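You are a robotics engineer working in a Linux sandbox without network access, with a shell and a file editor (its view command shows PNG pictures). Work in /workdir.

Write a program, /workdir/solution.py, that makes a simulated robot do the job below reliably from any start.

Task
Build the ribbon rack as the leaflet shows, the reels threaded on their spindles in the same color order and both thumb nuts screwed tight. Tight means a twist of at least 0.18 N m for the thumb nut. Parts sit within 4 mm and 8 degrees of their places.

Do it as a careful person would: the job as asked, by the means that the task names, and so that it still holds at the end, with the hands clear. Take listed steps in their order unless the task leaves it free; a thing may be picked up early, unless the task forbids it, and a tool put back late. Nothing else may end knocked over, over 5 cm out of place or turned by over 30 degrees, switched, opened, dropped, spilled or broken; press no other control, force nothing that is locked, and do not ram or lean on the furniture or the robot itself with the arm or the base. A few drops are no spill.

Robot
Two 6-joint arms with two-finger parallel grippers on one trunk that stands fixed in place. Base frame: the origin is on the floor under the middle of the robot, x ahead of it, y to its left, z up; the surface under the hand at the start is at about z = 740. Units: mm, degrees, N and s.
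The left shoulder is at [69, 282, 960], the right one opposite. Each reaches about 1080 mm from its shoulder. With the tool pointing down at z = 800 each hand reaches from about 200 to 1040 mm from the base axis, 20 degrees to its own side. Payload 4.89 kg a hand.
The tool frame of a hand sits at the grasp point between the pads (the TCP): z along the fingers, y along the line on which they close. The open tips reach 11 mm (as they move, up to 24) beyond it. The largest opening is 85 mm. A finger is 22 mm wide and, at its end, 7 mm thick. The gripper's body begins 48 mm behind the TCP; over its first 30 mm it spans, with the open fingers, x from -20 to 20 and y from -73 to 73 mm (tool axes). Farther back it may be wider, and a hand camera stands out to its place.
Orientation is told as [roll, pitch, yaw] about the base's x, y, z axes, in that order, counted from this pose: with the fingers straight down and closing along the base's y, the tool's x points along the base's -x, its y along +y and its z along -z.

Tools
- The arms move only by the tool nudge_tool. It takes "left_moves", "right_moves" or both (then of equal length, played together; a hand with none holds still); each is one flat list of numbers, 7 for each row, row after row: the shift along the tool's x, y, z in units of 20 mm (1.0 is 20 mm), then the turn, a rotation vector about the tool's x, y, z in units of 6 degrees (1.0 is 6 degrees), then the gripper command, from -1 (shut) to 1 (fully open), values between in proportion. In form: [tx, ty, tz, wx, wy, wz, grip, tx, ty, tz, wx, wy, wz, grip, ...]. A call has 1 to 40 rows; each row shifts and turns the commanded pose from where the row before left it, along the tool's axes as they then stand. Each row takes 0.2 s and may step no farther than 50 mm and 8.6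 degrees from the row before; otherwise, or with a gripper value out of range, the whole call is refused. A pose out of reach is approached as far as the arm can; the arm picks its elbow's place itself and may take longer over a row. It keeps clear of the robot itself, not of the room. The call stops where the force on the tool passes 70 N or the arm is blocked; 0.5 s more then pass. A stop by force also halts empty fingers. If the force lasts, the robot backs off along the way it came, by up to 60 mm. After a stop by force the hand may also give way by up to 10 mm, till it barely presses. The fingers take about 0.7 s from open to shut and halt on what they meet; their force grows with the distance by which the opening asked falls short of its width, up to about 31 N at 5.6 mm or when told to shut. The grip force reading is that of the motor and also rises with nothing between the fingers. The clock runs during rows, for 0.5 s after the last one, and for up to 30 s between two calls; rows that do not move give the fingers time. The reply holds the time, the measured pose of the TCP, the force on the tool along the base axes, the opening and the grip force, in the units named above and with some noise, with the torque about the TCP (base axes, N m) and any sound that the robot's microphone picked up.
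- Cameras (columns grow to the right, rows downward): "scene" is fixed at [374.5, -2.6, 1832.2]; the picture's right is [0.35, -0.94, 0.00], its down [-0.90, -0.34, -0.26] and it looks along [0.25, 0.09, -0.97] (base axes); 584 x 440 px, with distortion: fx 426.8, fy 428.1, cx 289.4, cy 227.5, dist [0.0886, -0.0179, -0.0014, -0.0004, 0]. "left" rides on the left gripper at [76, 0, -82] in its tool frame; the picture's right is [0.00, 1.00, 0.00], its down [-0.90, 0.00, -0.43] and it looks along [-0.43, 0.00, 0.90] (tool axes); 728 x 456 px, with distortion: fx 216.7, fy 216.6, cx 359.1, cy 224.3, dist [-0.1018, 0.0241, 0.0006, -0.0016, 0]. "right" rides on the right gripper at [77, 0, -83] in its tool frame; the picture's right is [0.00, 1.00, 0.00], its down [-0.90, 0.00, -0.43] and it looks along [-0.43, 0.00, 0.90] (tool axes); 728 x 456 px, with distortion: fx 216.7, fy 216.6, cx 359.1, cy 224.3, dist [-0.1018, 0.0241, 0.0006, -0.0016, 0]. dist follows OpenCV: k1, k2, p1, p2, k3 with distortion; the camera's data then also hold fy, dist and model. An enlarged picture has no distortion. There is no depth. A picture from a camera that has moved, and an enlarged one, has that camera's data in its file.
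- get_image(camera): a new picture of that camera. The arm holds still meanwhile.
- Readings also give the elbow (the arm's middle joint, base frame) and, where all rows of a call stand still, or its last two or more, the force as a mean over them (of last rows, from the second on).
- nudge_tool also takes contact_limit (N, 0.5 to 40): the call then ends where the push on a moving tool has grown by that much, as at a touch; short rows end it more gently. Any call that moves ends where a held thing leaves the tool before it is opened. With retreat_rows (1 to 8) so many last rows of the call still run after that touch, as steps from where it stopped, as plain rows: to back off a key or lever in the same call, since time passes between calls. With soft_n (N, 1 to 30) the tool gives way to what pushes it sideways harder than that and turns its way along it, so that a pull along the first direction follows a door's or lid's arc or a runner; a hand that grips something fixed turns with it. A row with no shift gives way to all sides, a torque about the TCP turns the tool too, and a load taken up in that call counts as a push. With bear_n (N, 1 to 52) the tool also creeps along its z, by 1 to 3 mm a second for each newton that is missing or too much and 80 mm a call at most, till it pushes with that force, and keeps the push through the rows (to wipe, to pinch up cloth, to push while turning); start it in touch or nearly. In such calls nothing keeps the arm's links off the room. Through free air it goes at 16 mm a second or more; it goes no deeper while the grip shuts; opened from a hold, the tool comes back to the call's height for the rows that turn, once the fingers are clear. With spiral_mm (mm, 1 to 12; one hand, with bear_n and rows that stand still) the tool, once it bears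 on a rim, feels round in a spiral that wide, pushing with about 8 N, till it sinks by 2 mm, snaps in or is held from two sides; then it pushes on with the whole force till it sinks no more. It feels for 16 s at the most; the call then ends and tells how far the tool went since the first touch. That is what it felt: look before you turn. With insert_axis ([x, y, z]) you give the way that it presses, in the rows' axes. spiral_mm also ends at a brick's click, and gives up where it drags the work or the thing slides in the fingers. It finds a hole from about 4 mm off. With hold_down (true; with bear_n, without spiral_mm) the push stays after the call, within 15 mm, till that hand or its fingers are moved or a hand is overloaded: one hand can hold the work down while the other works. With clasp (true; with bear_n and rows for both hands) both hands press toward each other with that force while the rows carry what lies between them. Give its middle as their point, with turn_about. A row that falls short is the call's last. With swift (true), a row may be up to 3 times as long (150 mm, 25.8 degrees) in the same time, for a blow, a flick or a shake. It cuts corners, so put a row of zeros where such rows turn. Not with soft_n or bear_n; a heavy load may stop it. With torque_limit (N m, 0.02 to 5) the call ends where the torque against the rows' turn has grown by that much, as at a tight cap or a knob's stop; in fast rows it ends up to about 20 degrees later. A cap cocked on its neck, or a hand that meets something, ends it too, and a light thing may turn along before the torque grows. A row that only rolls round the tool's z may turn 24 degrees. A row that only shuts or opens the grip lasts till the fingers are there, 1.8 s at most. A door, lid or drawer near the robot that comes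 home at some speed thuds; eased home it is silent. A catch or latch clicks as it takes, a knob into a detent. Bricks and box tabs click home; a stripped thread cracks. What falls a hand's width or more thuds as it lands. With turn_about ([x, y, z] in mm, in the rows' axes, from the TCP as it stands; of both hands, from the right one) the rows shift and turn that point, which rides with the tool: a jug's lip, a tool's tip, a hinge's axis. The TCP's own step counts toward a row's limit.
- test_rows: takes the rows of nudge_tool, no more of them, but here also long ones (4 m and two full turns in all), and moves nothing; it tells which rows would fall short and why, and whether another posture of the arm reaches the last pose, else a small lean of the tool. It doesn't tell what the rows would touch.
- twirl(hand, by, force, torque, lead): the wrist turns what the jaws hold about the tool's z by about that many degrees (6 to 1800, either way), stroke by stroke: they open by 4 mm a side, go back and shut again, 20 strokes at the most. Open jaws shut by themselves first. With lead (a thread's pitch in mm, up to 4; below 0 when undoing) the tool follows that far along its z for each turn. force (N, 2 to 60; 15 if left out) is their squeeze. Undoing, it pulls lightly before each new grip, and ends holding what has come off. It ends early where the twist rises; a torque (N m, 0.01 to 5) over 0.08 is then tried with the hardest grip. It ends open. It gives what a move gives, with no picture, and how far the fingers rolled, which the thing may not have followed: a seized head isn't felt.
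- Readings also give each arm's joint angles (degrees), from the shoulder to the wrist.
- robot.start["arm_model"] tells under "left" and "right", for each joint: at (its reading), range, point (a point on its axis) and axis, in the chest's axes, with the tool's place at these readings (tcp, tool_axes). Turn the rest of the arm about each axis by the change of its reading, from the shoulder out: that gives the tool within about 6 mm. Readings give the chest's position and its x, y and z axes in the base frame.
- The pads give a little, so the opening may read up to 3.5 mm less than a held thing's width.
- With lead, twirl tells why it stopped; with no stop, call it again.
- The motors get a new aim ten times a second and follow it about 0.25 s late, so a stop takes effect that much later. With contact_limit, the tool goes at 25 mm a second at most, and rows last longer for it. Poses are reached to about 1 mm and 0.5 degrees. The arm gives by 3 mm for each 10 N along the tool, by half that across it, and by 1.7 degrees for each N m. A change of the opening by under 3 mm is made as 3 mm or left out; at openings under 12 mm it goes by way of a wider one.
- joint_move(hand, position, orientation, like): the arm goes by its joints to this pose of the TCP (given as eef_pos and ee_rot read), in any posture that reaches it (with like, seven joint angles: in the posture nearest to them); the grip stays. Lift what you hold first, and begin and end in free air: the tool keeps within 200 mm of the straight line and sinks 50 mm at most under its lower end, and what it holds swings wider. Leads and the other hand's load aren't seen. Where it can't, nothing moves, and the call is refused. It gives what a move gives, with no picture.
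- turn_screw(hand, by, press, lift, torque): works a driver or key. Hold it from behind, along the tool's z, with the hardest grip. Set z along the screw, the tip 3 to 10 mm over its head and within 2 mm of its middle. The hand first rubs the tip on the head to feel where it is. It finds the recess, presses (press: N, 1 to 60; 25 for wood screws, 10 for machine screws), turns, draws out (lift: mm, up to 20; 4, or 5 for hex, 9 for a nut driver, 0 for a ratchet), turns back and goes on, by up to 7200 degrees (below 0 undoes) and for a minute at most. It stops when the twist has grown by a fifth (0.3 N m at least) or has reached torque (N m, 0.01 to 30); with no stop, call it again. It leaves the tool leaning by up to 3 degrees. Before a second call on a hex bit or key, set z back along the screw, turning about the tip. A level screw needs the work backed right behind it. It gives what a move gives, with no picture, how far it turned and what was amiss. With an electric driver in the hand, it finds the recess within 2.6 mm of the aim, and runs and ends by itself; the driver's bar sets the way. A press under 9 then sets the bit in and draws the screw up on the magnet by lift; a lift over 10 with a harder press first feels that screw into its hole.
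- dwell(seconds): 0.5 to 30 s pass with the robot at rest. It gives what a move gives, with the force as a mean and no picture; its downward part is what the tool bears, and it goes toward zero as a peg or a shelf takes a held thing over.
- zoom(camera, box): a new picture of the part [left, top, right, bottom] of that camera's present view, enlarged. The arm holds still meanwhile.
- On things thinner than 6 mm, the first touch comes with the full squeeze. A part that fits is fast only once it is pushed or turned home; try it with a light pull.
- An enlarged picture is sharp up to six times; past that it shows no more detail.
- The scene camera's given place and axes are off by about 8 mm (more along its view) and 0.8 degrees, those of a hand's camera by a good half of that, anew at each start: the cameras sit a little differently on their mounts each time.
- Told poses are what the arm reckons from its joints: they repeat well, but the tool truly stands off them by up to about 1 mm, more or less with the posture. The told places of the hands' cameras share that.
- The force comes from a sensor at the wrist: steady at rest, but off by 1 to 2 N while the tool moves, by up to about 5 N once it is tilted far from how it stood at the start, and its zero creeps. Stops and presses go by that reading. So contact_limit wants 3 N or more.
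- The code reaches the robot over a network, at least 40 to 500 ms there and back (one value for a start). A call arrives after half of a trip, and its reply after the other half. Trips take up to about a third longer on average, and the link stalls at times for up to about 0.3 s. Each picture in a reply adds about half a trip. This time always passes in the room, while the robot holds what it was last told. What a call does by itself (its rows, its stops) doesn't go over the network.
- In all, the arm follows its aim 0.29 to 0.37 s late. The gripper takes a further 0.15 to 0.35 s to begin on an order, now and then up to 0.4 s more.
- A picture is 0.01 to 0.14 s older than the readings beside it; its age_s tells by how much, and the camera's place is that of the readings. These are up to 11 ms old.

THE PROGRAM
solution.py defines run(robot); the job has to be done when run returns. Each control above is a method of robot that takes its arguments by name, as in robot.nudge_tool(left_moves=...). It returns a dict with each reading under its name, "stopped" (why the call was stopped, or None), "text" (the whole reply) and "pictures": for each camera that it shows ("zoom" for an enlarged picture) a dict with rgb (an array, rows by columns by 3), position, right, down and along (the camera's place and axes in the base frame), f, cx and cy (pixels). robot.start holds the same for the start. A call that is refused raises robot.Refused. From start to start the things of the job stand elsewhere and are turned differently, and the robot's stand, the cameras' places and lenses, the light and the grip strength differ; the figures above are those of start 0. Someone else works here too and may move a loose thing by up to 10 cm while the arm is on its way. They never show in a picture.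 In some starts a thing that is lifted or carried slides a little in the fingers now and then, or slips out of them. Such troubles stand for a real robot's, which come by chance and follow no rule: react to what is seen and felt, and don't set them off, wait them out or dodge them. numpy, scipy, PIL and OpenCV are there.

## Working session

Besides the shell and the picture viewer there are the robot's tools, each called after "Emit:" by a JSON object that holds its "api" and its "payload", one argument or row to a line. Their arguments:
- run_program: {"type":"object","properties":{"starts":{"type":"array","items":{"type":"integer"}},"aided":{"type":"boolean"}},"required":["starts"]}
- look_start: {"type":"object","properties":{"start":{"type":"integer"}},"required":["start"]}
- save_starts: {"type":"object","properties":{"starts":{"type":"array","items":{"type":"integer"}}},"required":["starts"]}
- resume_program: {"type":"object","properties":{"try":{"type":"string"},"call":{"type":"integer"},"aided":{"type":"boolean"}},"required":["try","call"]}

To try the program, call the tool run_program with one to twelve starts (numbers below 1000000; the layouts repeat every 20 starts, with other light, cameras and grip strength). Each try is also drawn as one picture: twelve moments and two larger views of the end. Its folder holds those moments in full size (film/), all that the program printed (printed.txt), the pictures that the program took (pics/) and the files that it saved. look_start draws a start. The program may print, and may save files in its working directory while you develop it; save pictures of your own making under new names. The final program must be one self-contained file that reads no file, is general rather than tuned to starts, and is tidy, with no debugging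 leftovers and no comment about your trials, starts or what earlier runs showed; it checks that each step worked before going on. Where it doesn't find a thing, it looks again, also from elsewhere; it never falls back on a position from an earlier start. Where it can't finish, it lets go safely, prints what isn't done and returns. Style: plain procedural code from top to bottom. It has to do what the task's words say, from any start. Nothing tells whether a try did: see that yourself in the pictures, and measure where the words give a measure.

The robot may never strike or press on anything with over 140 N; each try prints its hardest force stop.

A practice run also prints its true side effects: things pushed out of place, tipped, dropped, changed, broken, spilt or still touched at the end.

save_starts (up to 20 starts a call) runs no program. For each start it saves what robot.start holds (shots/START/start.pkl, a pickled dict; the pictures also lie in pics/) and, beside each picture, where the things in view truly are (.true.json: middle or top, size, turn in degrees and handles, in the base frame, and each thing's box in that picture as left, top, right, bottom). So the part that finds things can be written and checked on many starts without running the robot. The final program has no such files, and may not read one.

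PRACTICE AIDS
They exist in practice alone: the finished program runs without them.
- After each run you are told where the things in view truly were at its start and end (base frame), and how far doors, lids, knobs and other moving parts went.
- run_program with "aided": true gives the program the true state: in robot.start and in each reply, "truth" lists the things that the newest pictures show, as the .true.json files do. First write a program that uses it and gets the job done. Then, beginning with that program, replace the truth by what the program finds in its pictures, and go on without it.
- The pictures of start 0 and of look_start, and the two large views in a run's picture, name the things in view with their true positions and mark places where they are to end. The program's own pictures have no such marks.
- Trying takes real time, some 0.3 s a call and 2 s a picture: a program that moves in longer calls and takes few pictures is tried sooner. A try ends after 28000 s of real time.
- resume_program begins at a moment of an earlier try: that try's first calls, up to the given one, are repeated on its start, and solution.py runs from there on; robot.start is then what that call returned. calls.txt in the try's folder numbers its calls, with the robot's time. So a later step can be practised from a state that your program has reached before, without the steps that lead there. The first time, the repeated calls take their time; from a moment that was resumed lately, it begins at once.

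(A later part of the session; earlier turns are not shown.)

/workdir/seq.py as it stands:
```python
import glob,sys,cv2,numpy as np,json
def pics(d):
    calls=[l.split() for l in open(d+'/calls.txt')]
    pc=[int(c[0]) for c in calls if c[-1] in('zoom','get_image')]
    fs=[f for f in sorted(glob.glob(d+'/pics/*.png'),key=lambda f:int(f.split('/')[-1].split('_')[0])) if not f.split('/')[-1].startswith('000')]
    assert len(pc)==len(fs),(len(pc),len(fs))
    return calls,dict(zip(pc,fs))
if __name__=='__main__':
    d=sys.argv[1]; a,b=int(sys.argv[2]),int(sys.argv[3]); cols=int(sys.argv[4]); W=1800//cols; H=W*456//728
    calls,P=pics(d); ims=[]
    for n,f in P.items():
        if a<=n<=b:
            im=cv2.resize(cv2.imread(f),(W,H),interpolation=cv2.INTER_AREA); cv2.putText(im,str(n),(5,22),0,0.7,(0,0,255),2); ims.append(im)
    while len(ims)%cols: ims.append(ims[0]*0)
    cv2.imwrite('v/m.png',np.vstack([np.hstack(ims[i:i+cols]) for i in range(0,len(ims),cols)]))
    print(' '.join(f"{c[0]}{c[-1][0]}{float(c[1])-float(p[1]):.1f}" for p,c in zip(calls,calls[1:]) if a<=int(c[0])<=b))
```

View /workdir/v/a488.png

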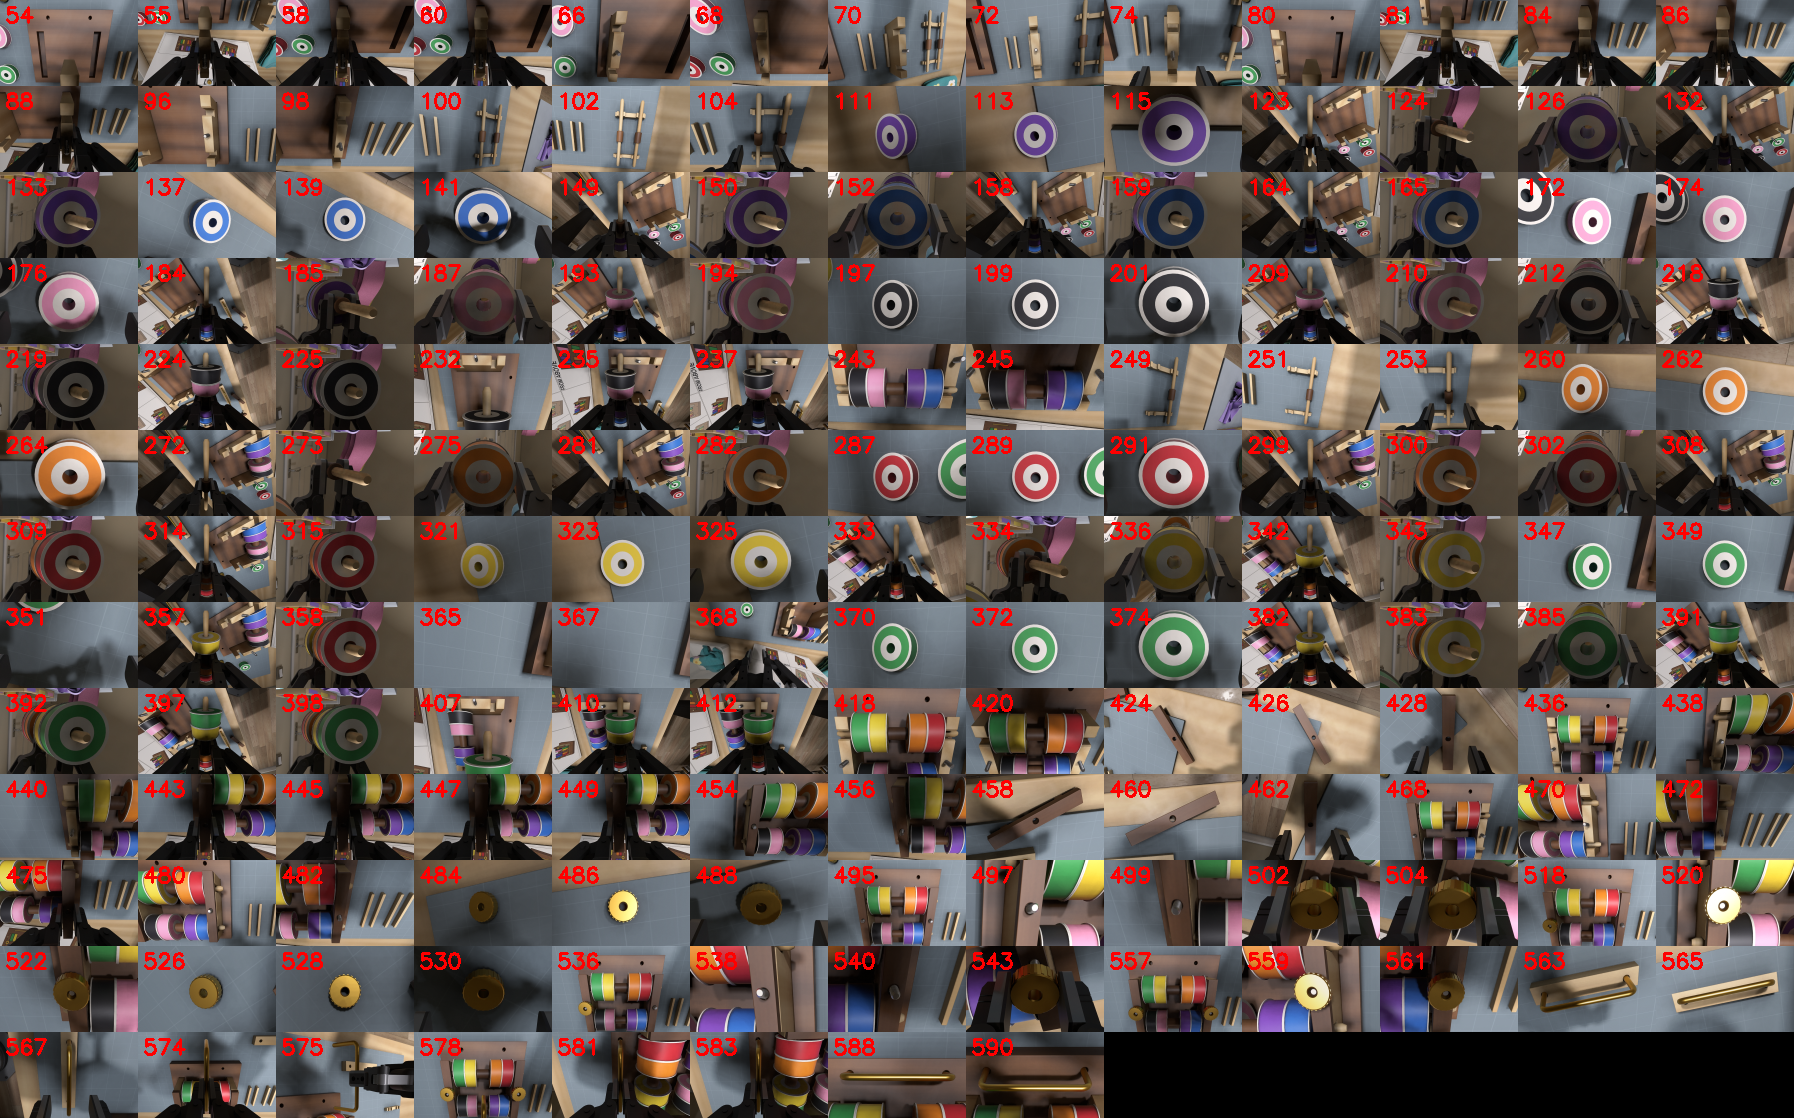

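View /workdir/v/a483.png

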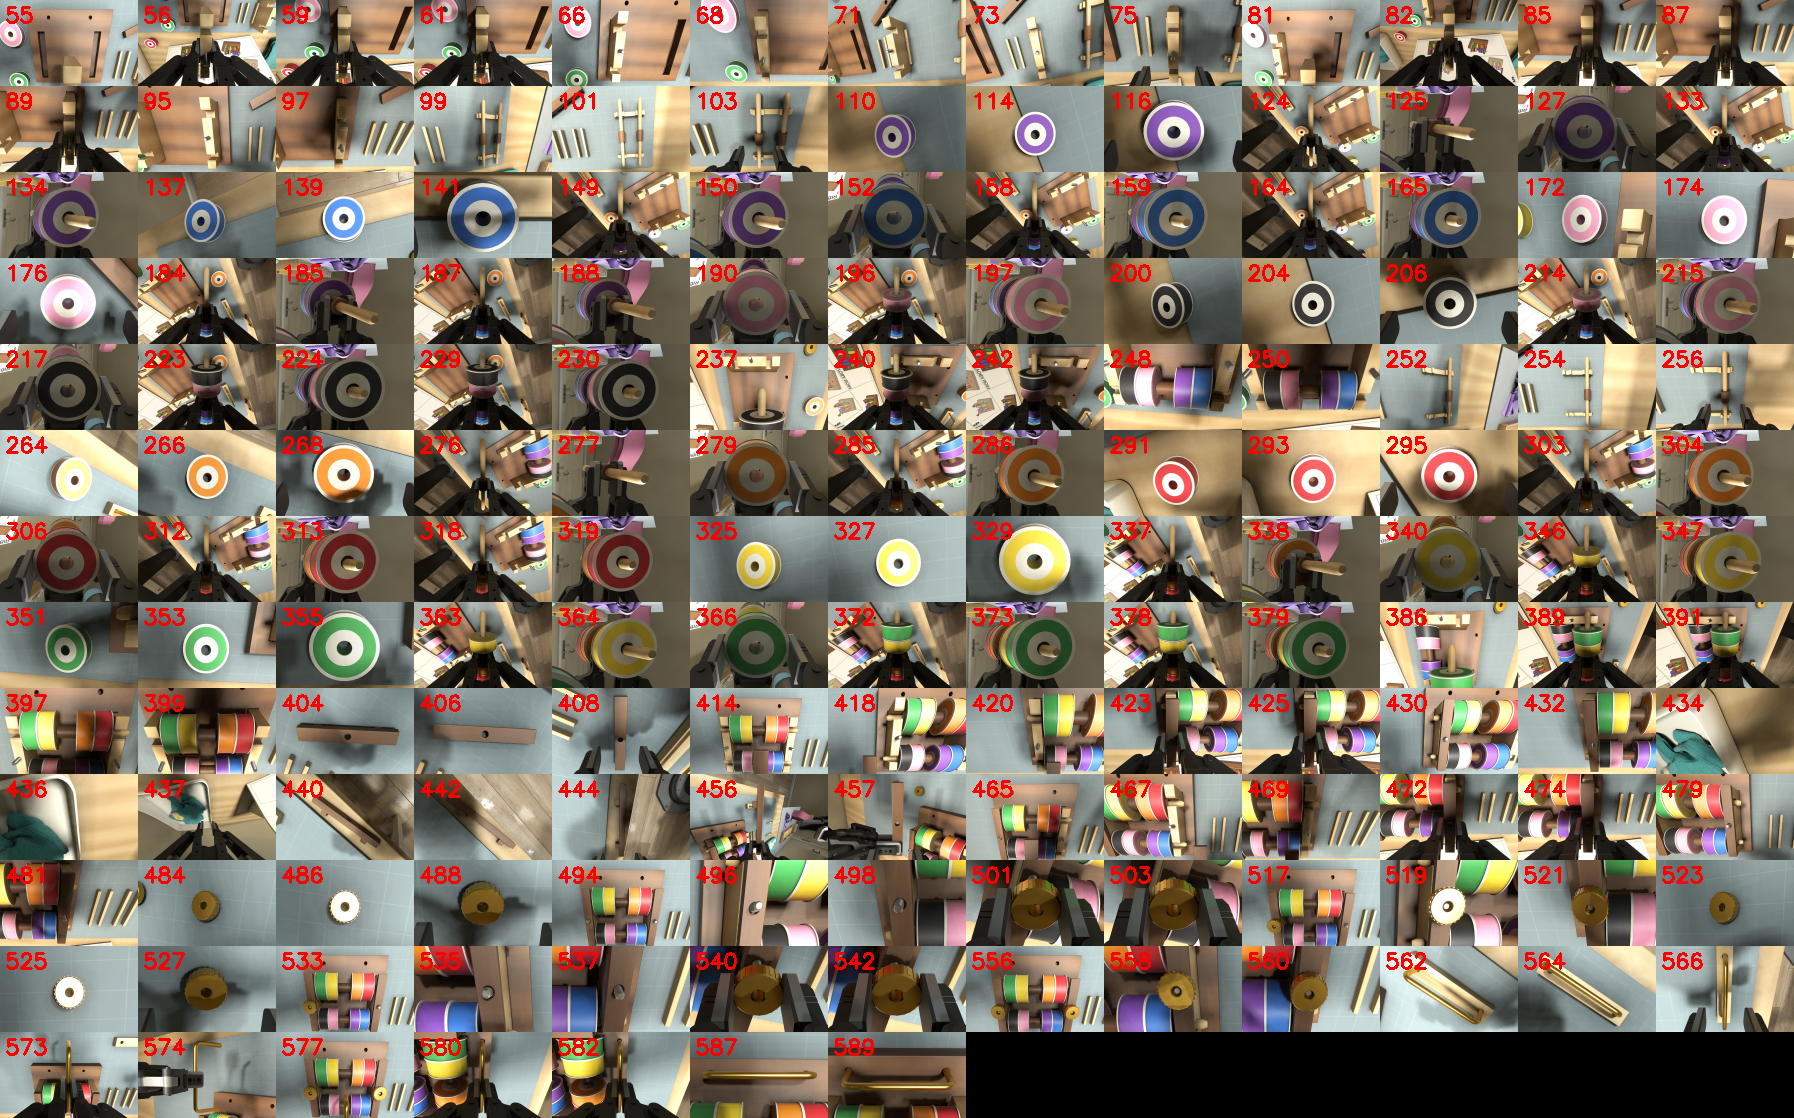

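View /workdir/v/a485.png

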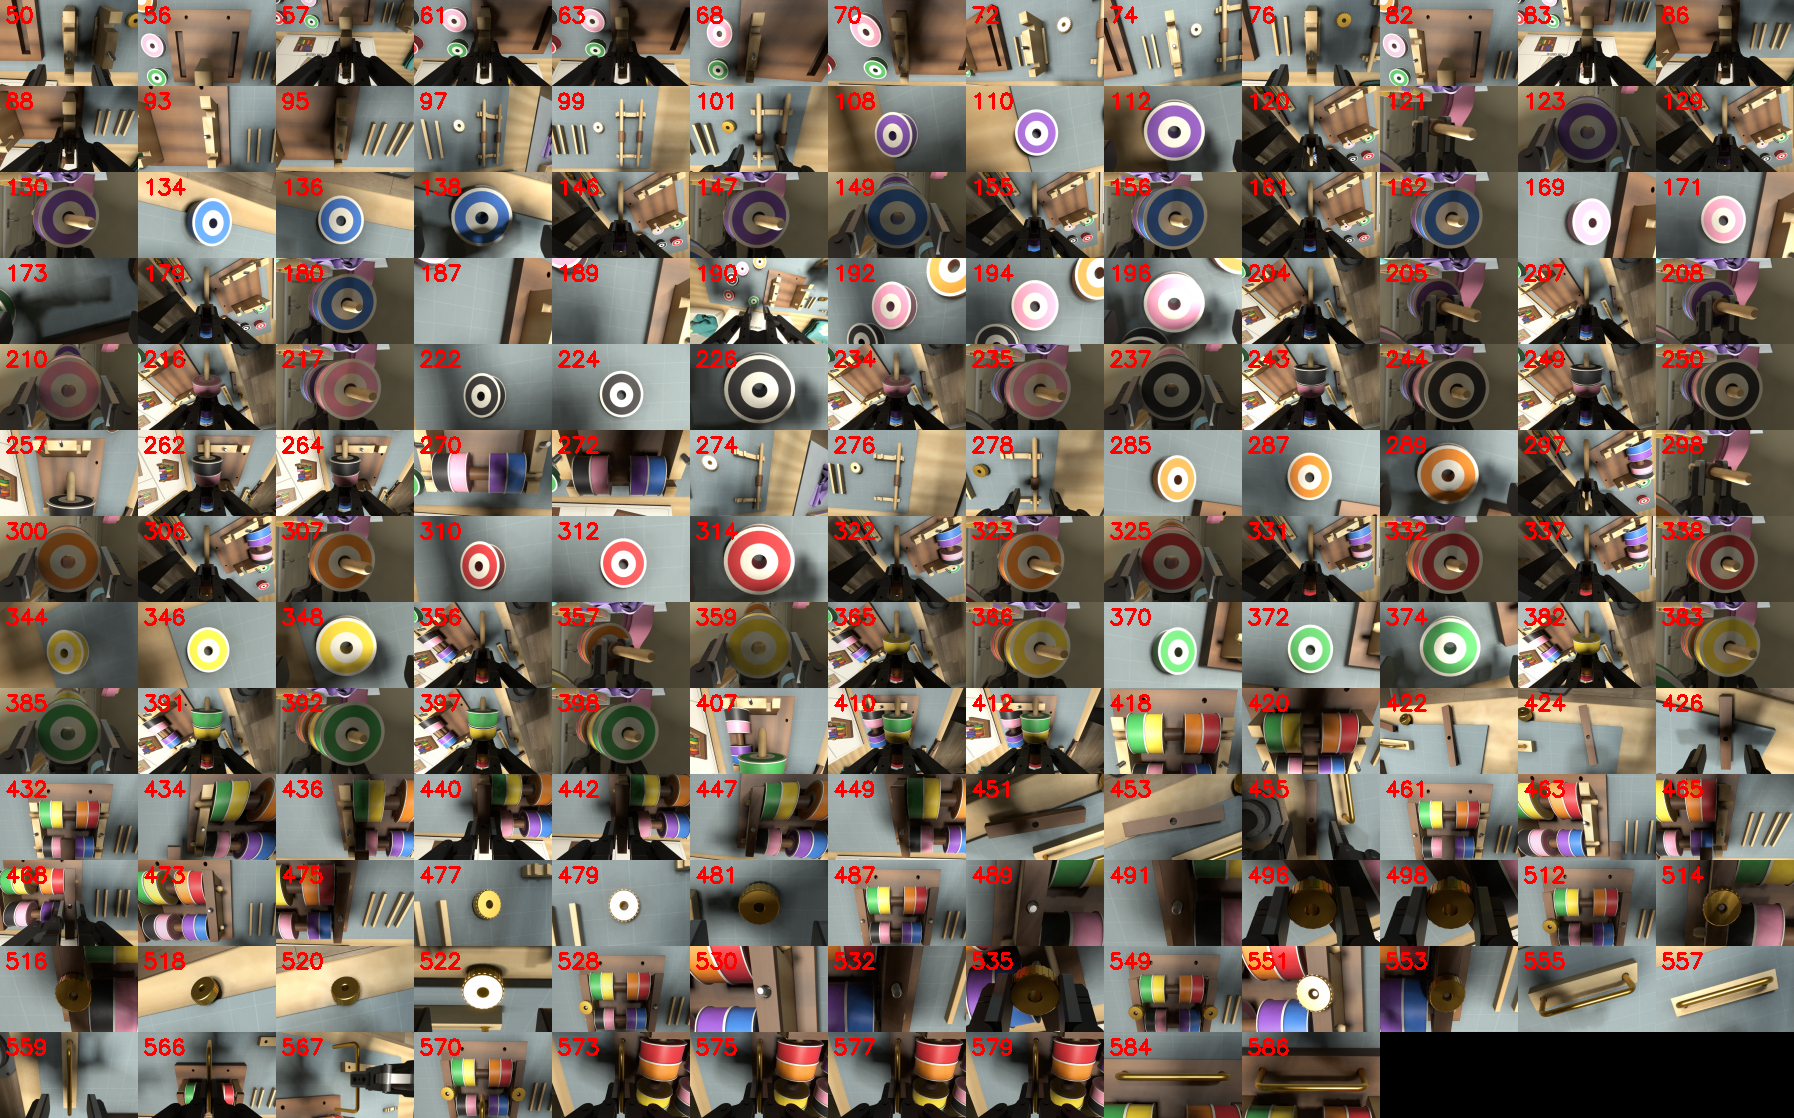

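View /workdir/v/a489.png

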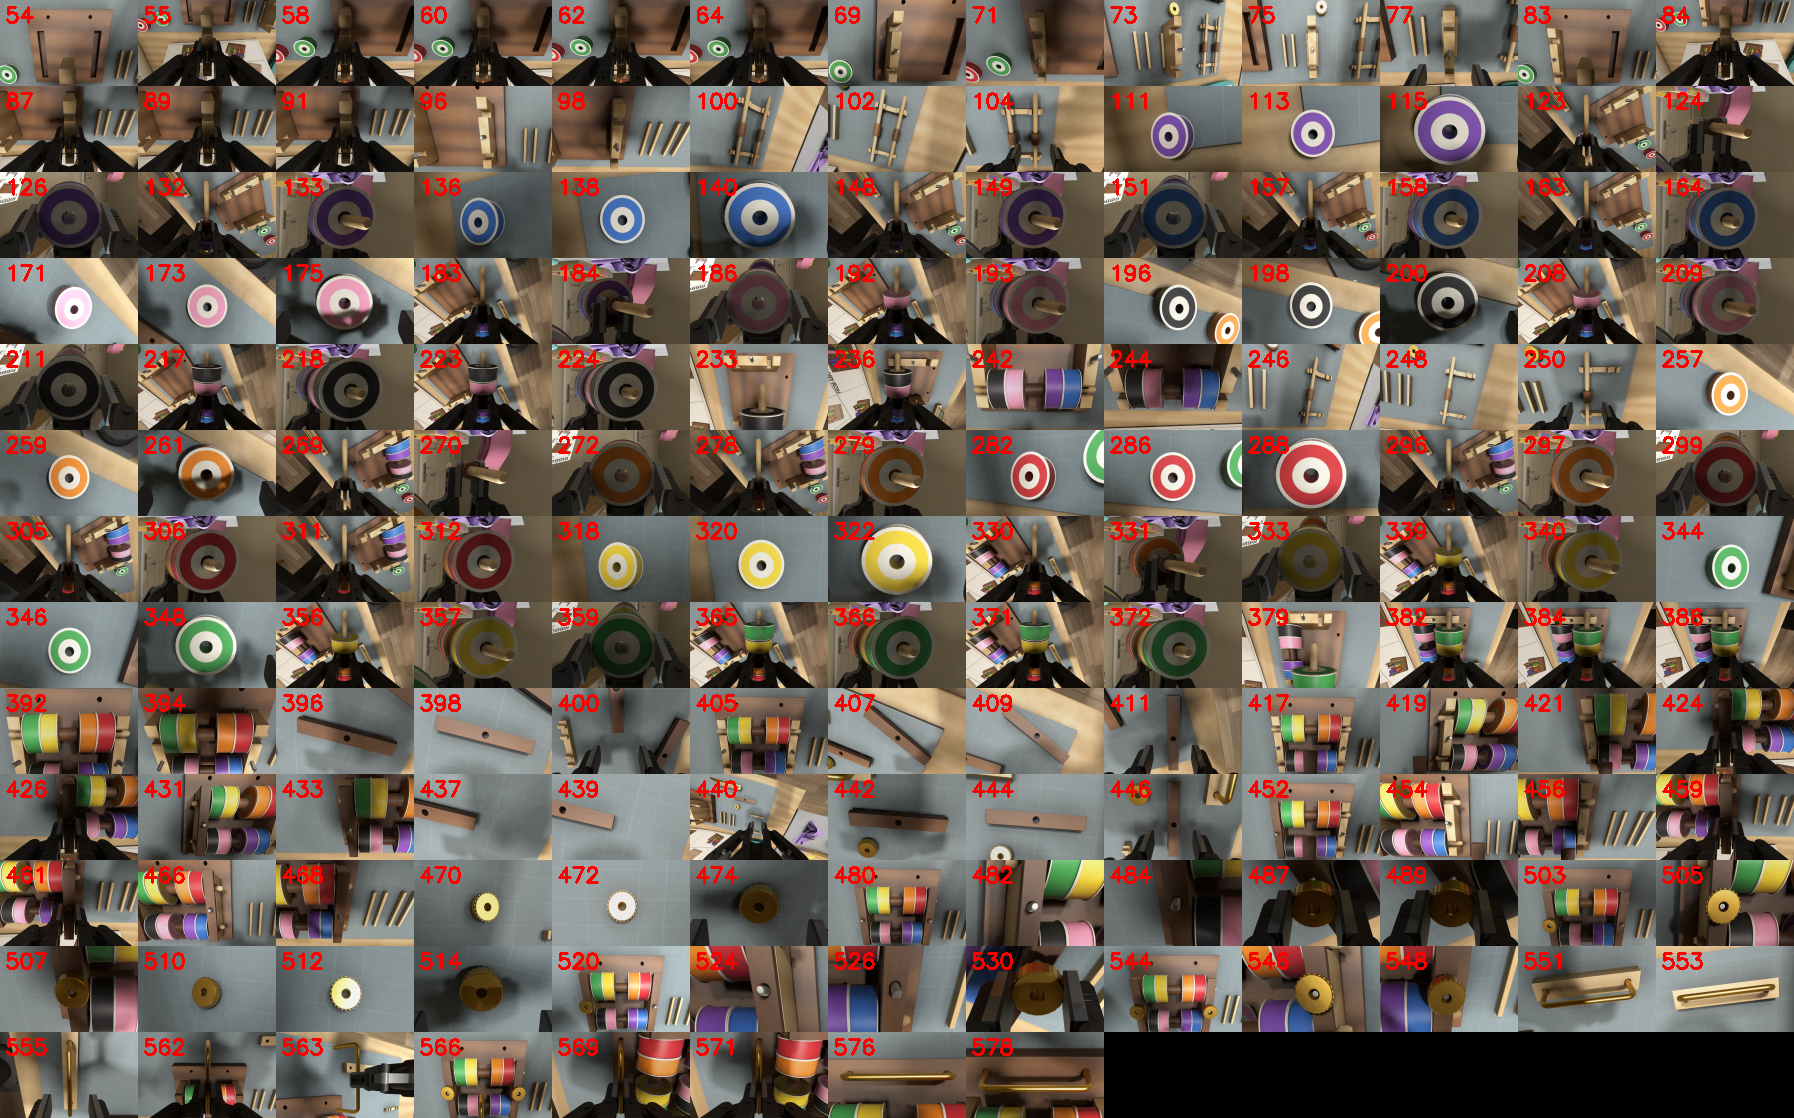

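View /workdir/v/a487.png

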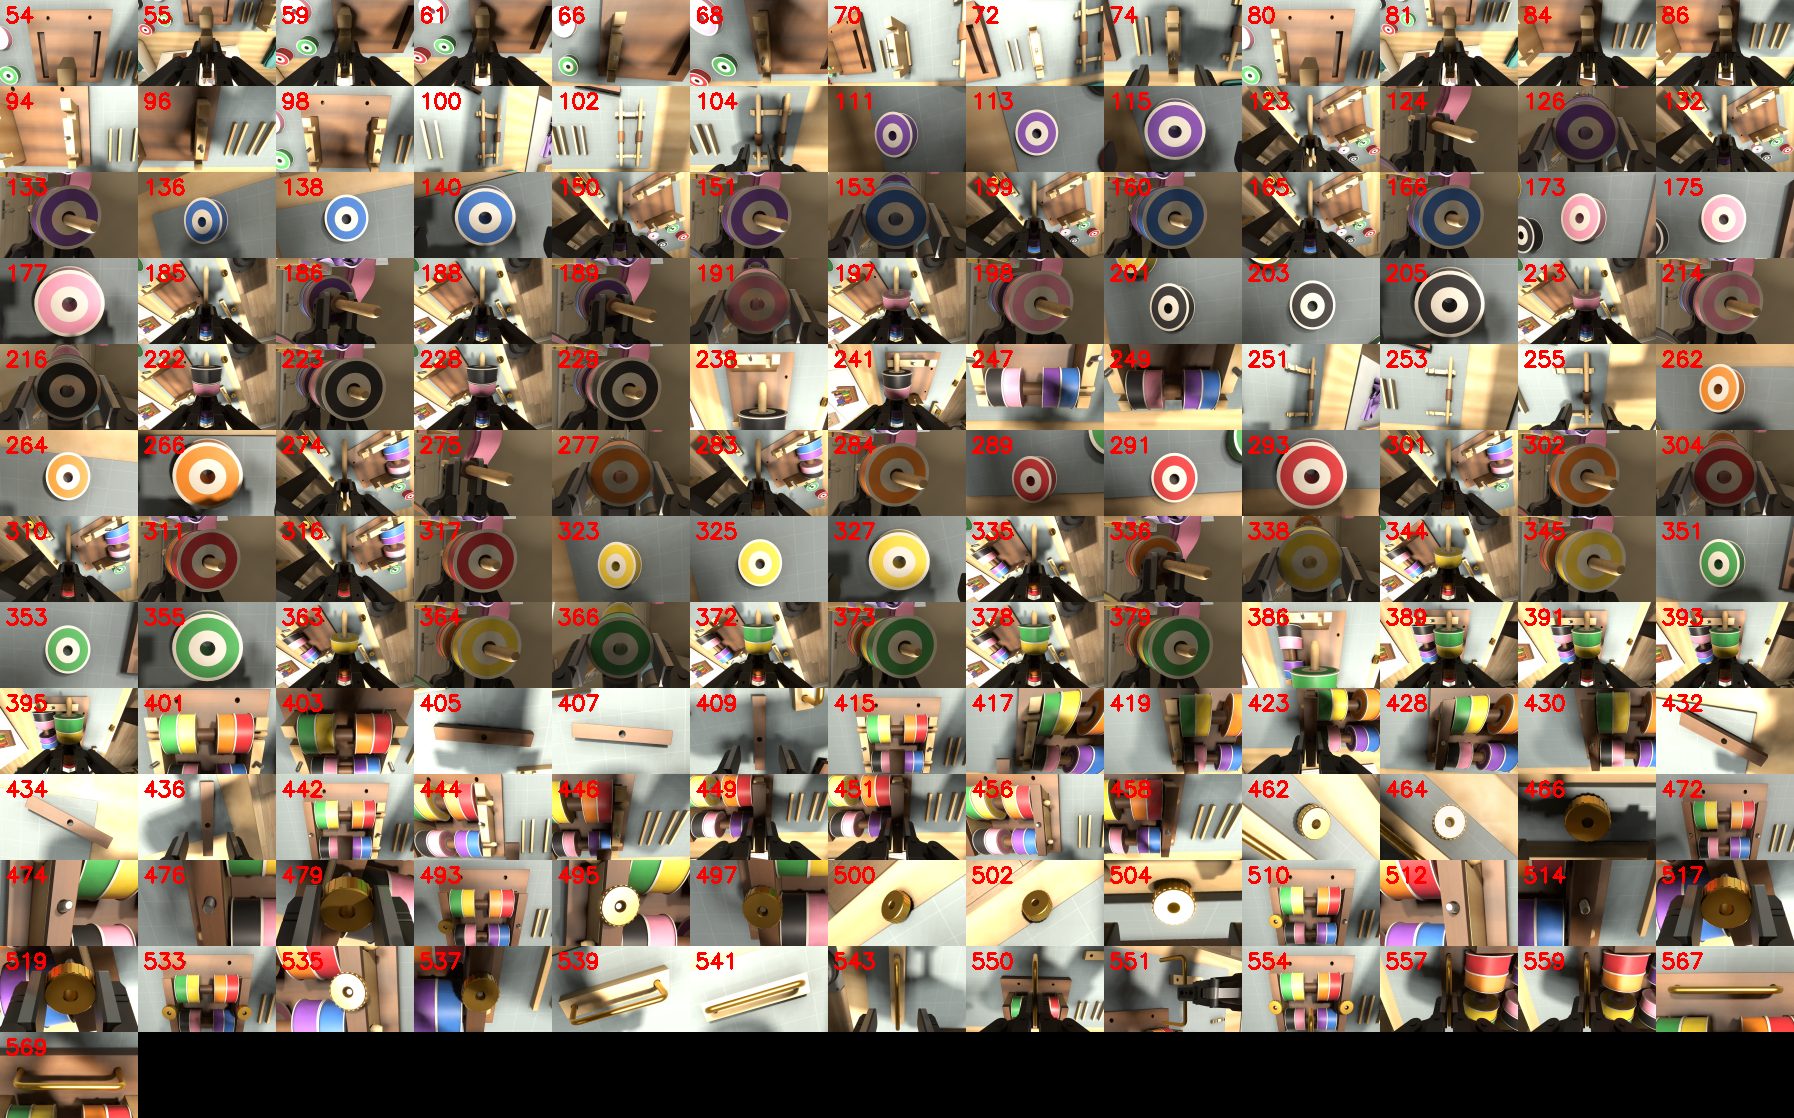

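View /workdir/v/a480.png

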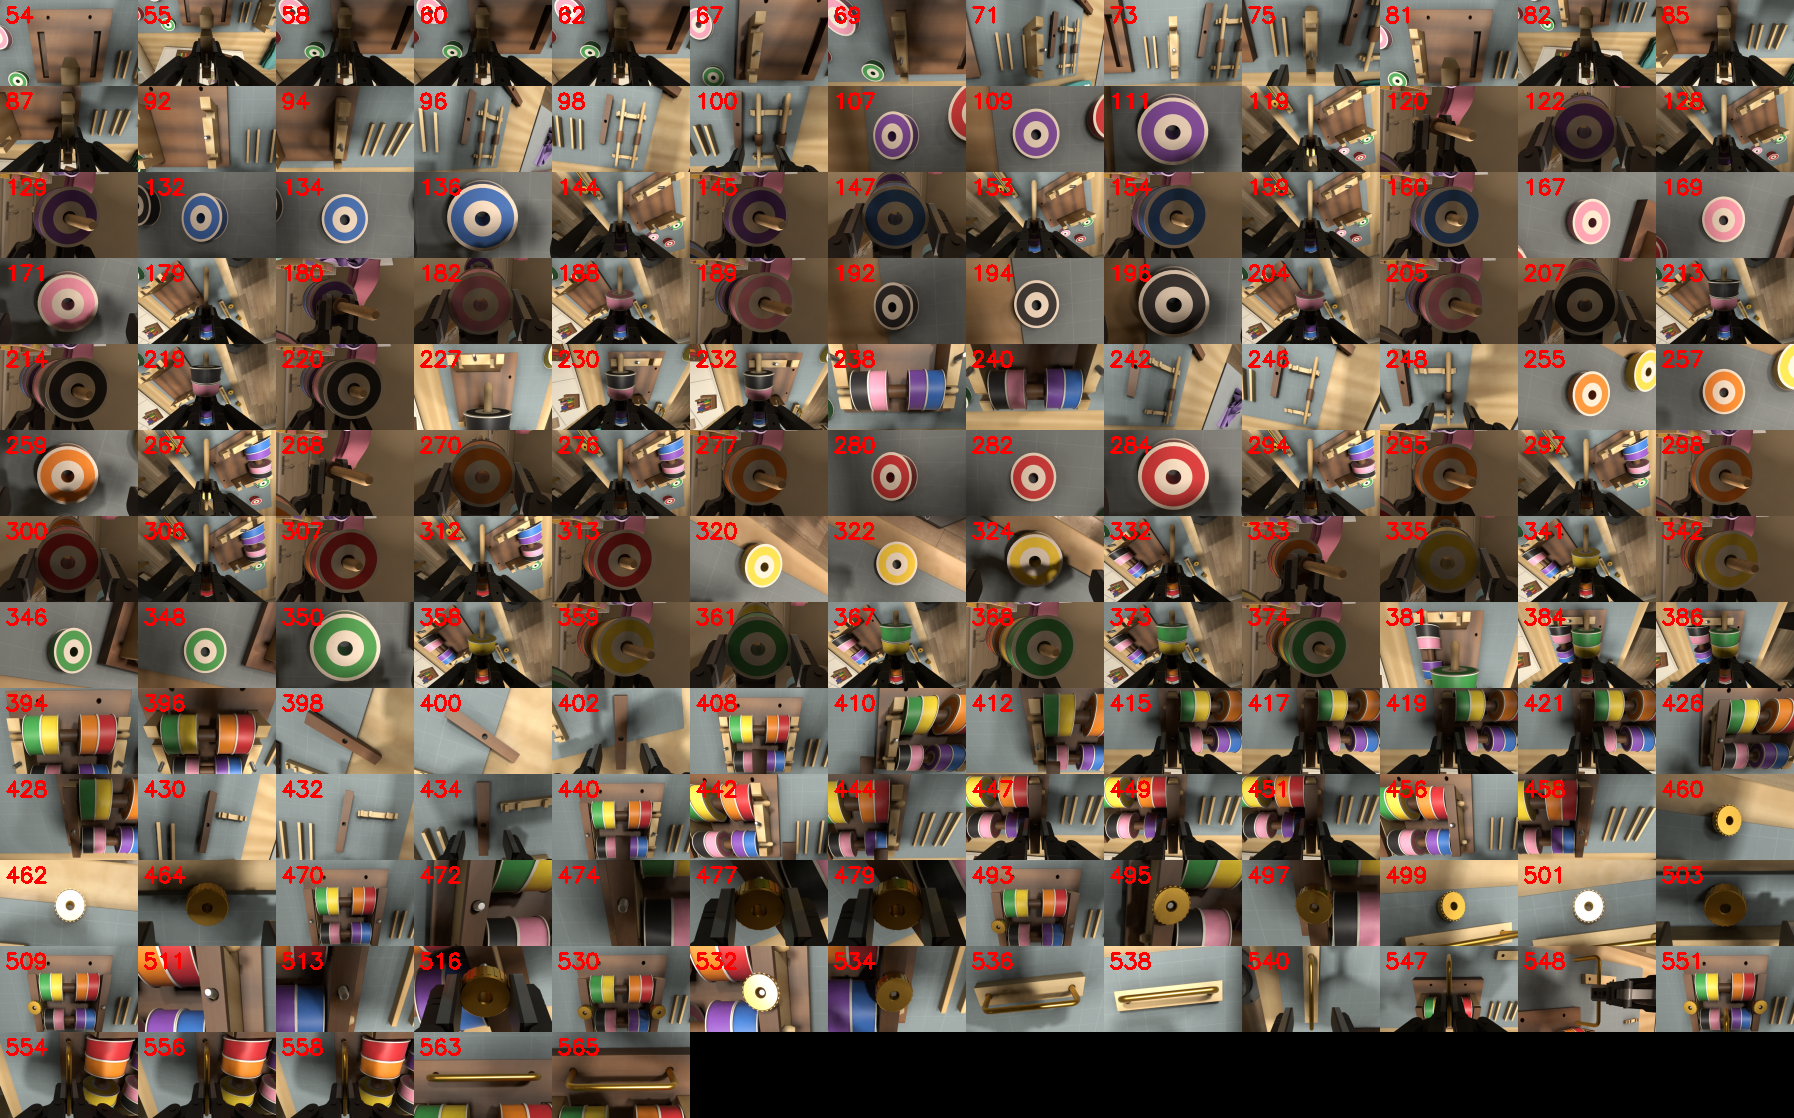

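View /workdir/v/b481.png

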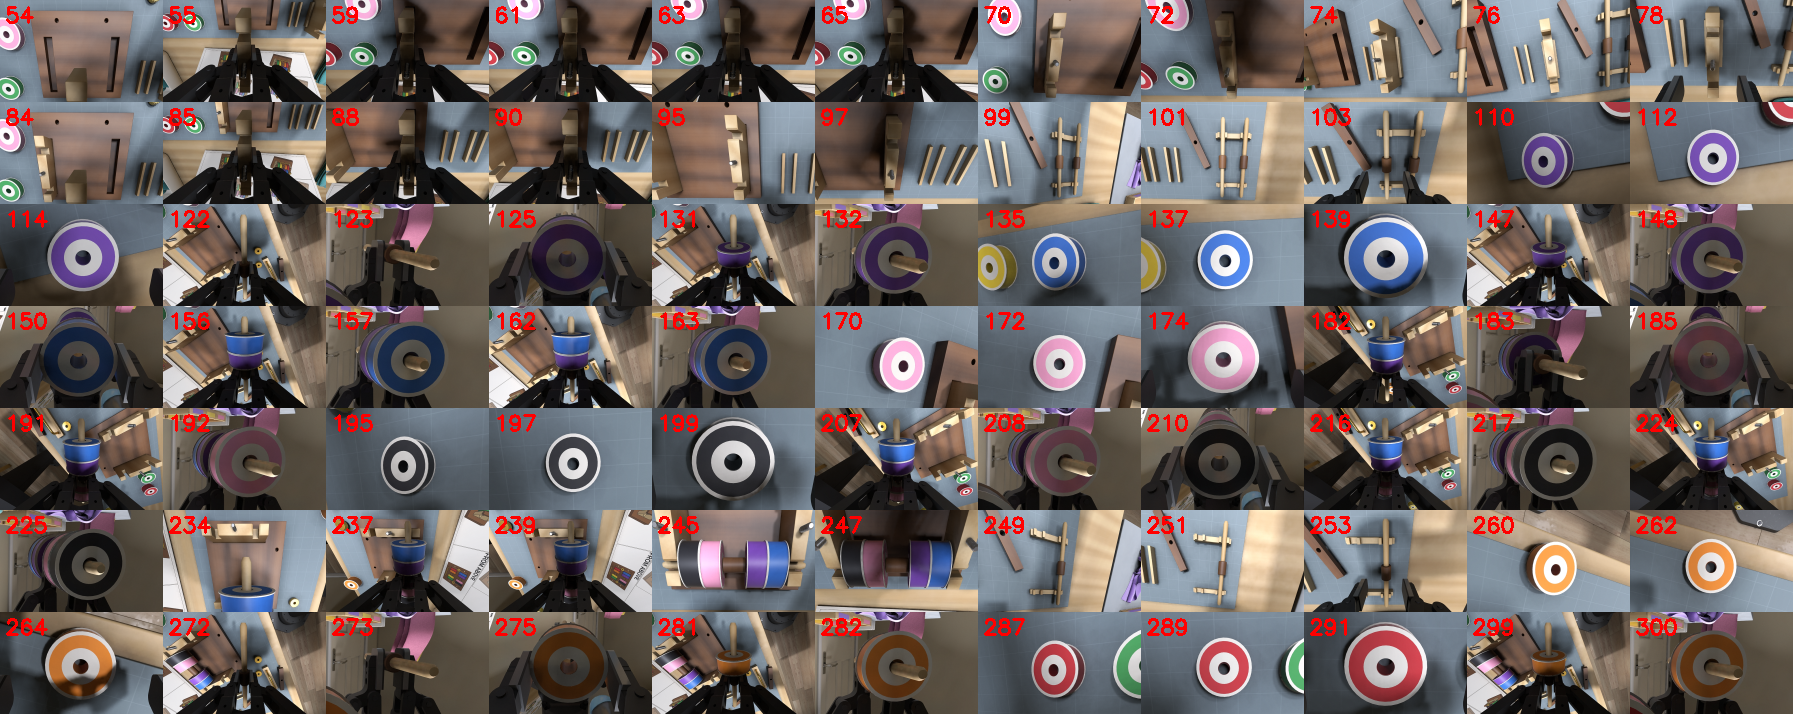

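View /workdir/v/b482.png

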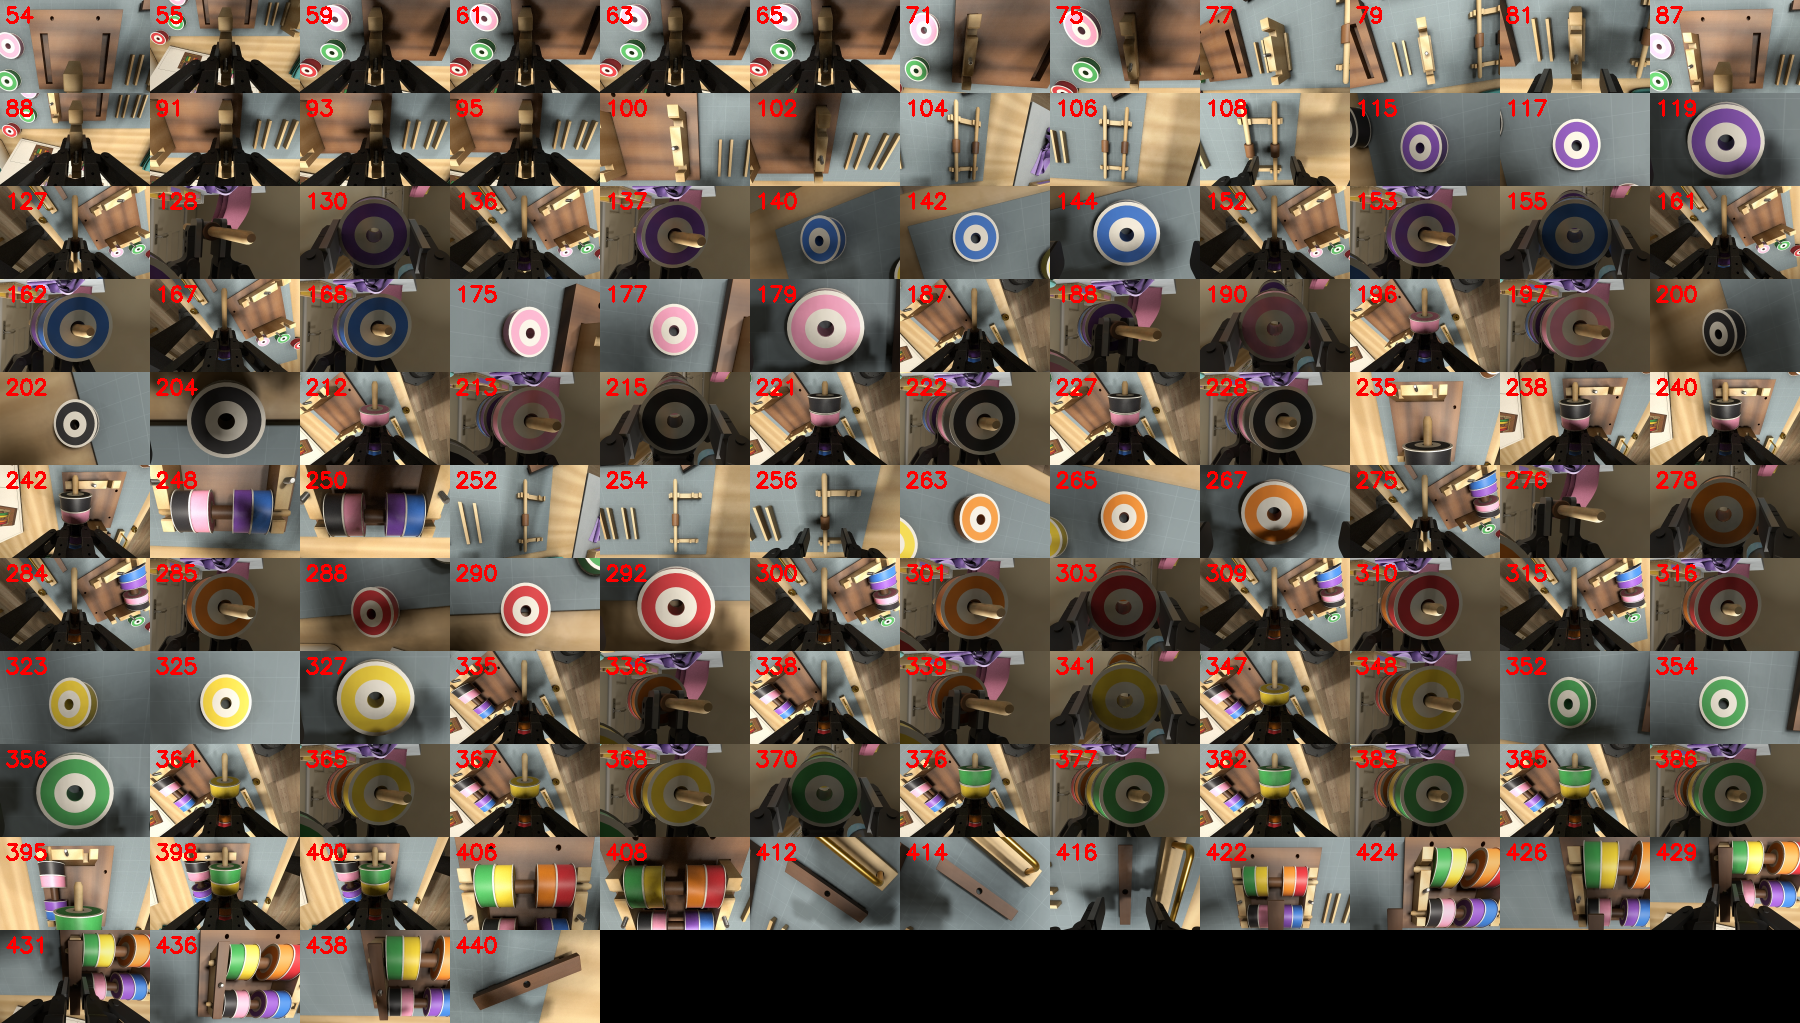

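```bash
cd /workdir && python3 seq.py runs/075_start486 203 226 6; python3 seq.py runs/075_start486 524 552 6; cmp solution.py runs/075_start489/solution.py && echo "solution.py is the tried file"; grep -nE "open\(|pickle|truth|imwrite|imread|np\.load" solution.py; grep -n "^TIGHTENING" solution.py; sed -n '/^def pick(/,/^def /p;/^def put_down(/,/^def /p' solution.py
```

```text
203z0.1 204n2.1 205z0.1 206n3.6 207z0.0 208n1.7 209n1.9 210n2.1 211n1.9 212t0.1 213n1.9 214n1.5 215t0.1 216n4.0 217n6.5 218z0.0 219z0.2 220n3.2 221n4.6 222n3.1 223n3.7 224n2.4 225z0.0 226n2.2
524z0.1 525n2.7 526z0.1 527n4.3 528z0.0 529n1.7 530n1.7 531n1.5 532n1.9 533n2.5 534n1.5 535n0.9 536n3.8 537n4.5 538d1.6 539n1.3 540z0.1 541n3.8 542n3.5 543z0.1 544n2.1 545z0.1 546g2.0 547n8.1 548z0.1 549n2.8 550z0.1 551n4.2 552z0.1
solution.py is the tried file
269:TIGHTENING = 0.25
def pick(hand, thing, grips, roll=0):
    """Takes a thing that has been examined, and lifts it.

    One that is hemmed in, or a side that leans, is only moved to a free spot."""
    kind, shape = thing["kind"], SHAPES[thing["kind"]]
    thing["score"] -= 0.1
    grip, room = choose_grip(hand, thing, grips, GRIPS[kind][roll][1])
    hemmed_in = roll == BY_STUD or room < -3 and not on_rim(thing) and (bool(world["blocked"]) or not in_holder(thing))
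    roll = BY_STUD if hemmed_in and kind == "side" else roll
    width, opening, spot = GRIPS[kind][roll]
    if hemmed_in:
        grip, _ = choose_grip(hand, thing, spare_grips(kind, roll), opening)
    if grip is None or in_rack(apply(thing["pose"] @ grip, gripper_points(opening)), 5):
        world["tried"].append(middle_of(thing))
        raise Setback(f"the {kind} is out of the {hand} hand's reach")
    up = (thing["pose"] @ spin(x=roll))[:3, 2]
    hull = apply(thing["pose"], hull_points(shape))
    depth = (hull @ up).max() - apply(thing["pose"], spot) @ up
    world["opening"][hand] = min(opening + 20 * (room > 3), 85)
    travel(hand, frame((depth + 24) * up) @ thing["pose"] @ grip, world["mat"] + 135)
    near = close_up(hand, hull, 6)
    blockers = rack_parts() + world["holders"] + pieces(kind, thing["pose"], thing["reels"])[1:]
    pose, _ = fit(thing["views"] + [near], shape, thing["pose"], thing["spread"], 4, blockers)
    if fit([near], shape, pose, (0.7, 0.7, 0.3, 0, 0, 0), 2, blockers)[1] < 0.5:
        raise Setback(f"the {kind} is no longer where it was")
    floor = np.clip(apply(pose, hull_points(shape))[:, 2].min(), world["mat"] - 8, world["mat"])
    sunk = floor + 0.8 - apply(pose @ grip, gripper_points(width))[:, 2].min()
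    grip = inverse(pose) @ shift(z=max(sunk, 0)) @ pose @ grip
    goal = world["aim"][hand] @ inverse(near["tool"]) @ pose @ grip
    world["opening"][hand] = opening
    move(hand, frame((depth + 8) * up) @ goal)
    short = feel(hand, goal, 6)
    if short > max(0.3 * depth, 2.5):
        world["blocked"] += list(fingertips(goal, opening))
        raise Setback(f"the fingers met something on the way to the {kind}")
    if short:
        move(hand, shift(z=1.2) @ world["aim"][hand])
    grasp(hand, dict(thing, pose=pose), roll, inverse(pose) @ read_pose(hand), 8 * hemmed_in)
    forget(thing)
    world.update(blocked=[], tried=[], fallen=[])
    if in_holder(thing):
        world["holders"].append((HOLDERS[kind], pose))
    move(hand, shift(z=30) @ world["aim"][hand], step=12)
    if hemmed_in:
        put_down(hand)
        raise Setback(f"the {kind} had to be moved to a free spot first")


def fit_held(views, part, pose, spread, reach, blockers):
def put_down(hand):
    """Lays the held part on a free spot of the mat; one that stood on its rim is tilted, so that it settles flat."""
    part = world["held"][hand]
    attitude = np.eye(4) if part["roll"] == BY_STUD else spin(x=-part["roll"])
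    if on_rim(part):
        attitude = hand_pose((0, 0, 0), 0, 40) @ part["grip"]
    hull = np.vstack([apply(pose, hull_points(shape)) for shape, pose in pieces(part["kind"], attitude, part["reels"])])
    turns = [turn @ attitude for turn in ways_of(part["kind"])]

    def merit(place):
        return (gets_to(hand, [place @ turn for turn in turns], inverse(part["grip"])),
                min(room_at(apply(place, np.vstack([hull, hull / 2])), None), 60))

    places = [frame(world["base"][:3, 3] + (x, SIGN[hand] * y, -22 - hull[:, 2].min()), (0, 0, yaw))
              for x, y, yaw in product(range(-130, 40, 20), range(190, 380, 20), range(0, 180, 30))]
    rest = facing(hand, max(places, key=merit), turns)
    carry(hand, shift(z=110) @ rest)
    feel(hand, shift(z=-12) @ rest @ inverse(part["grip"]), 5)
    let_go(hand)
    world["things"].append(dict(part, pose=rest, views=[], score=1.0))
    world["offered"].clear()


def lay_flat(hand, thing):
```

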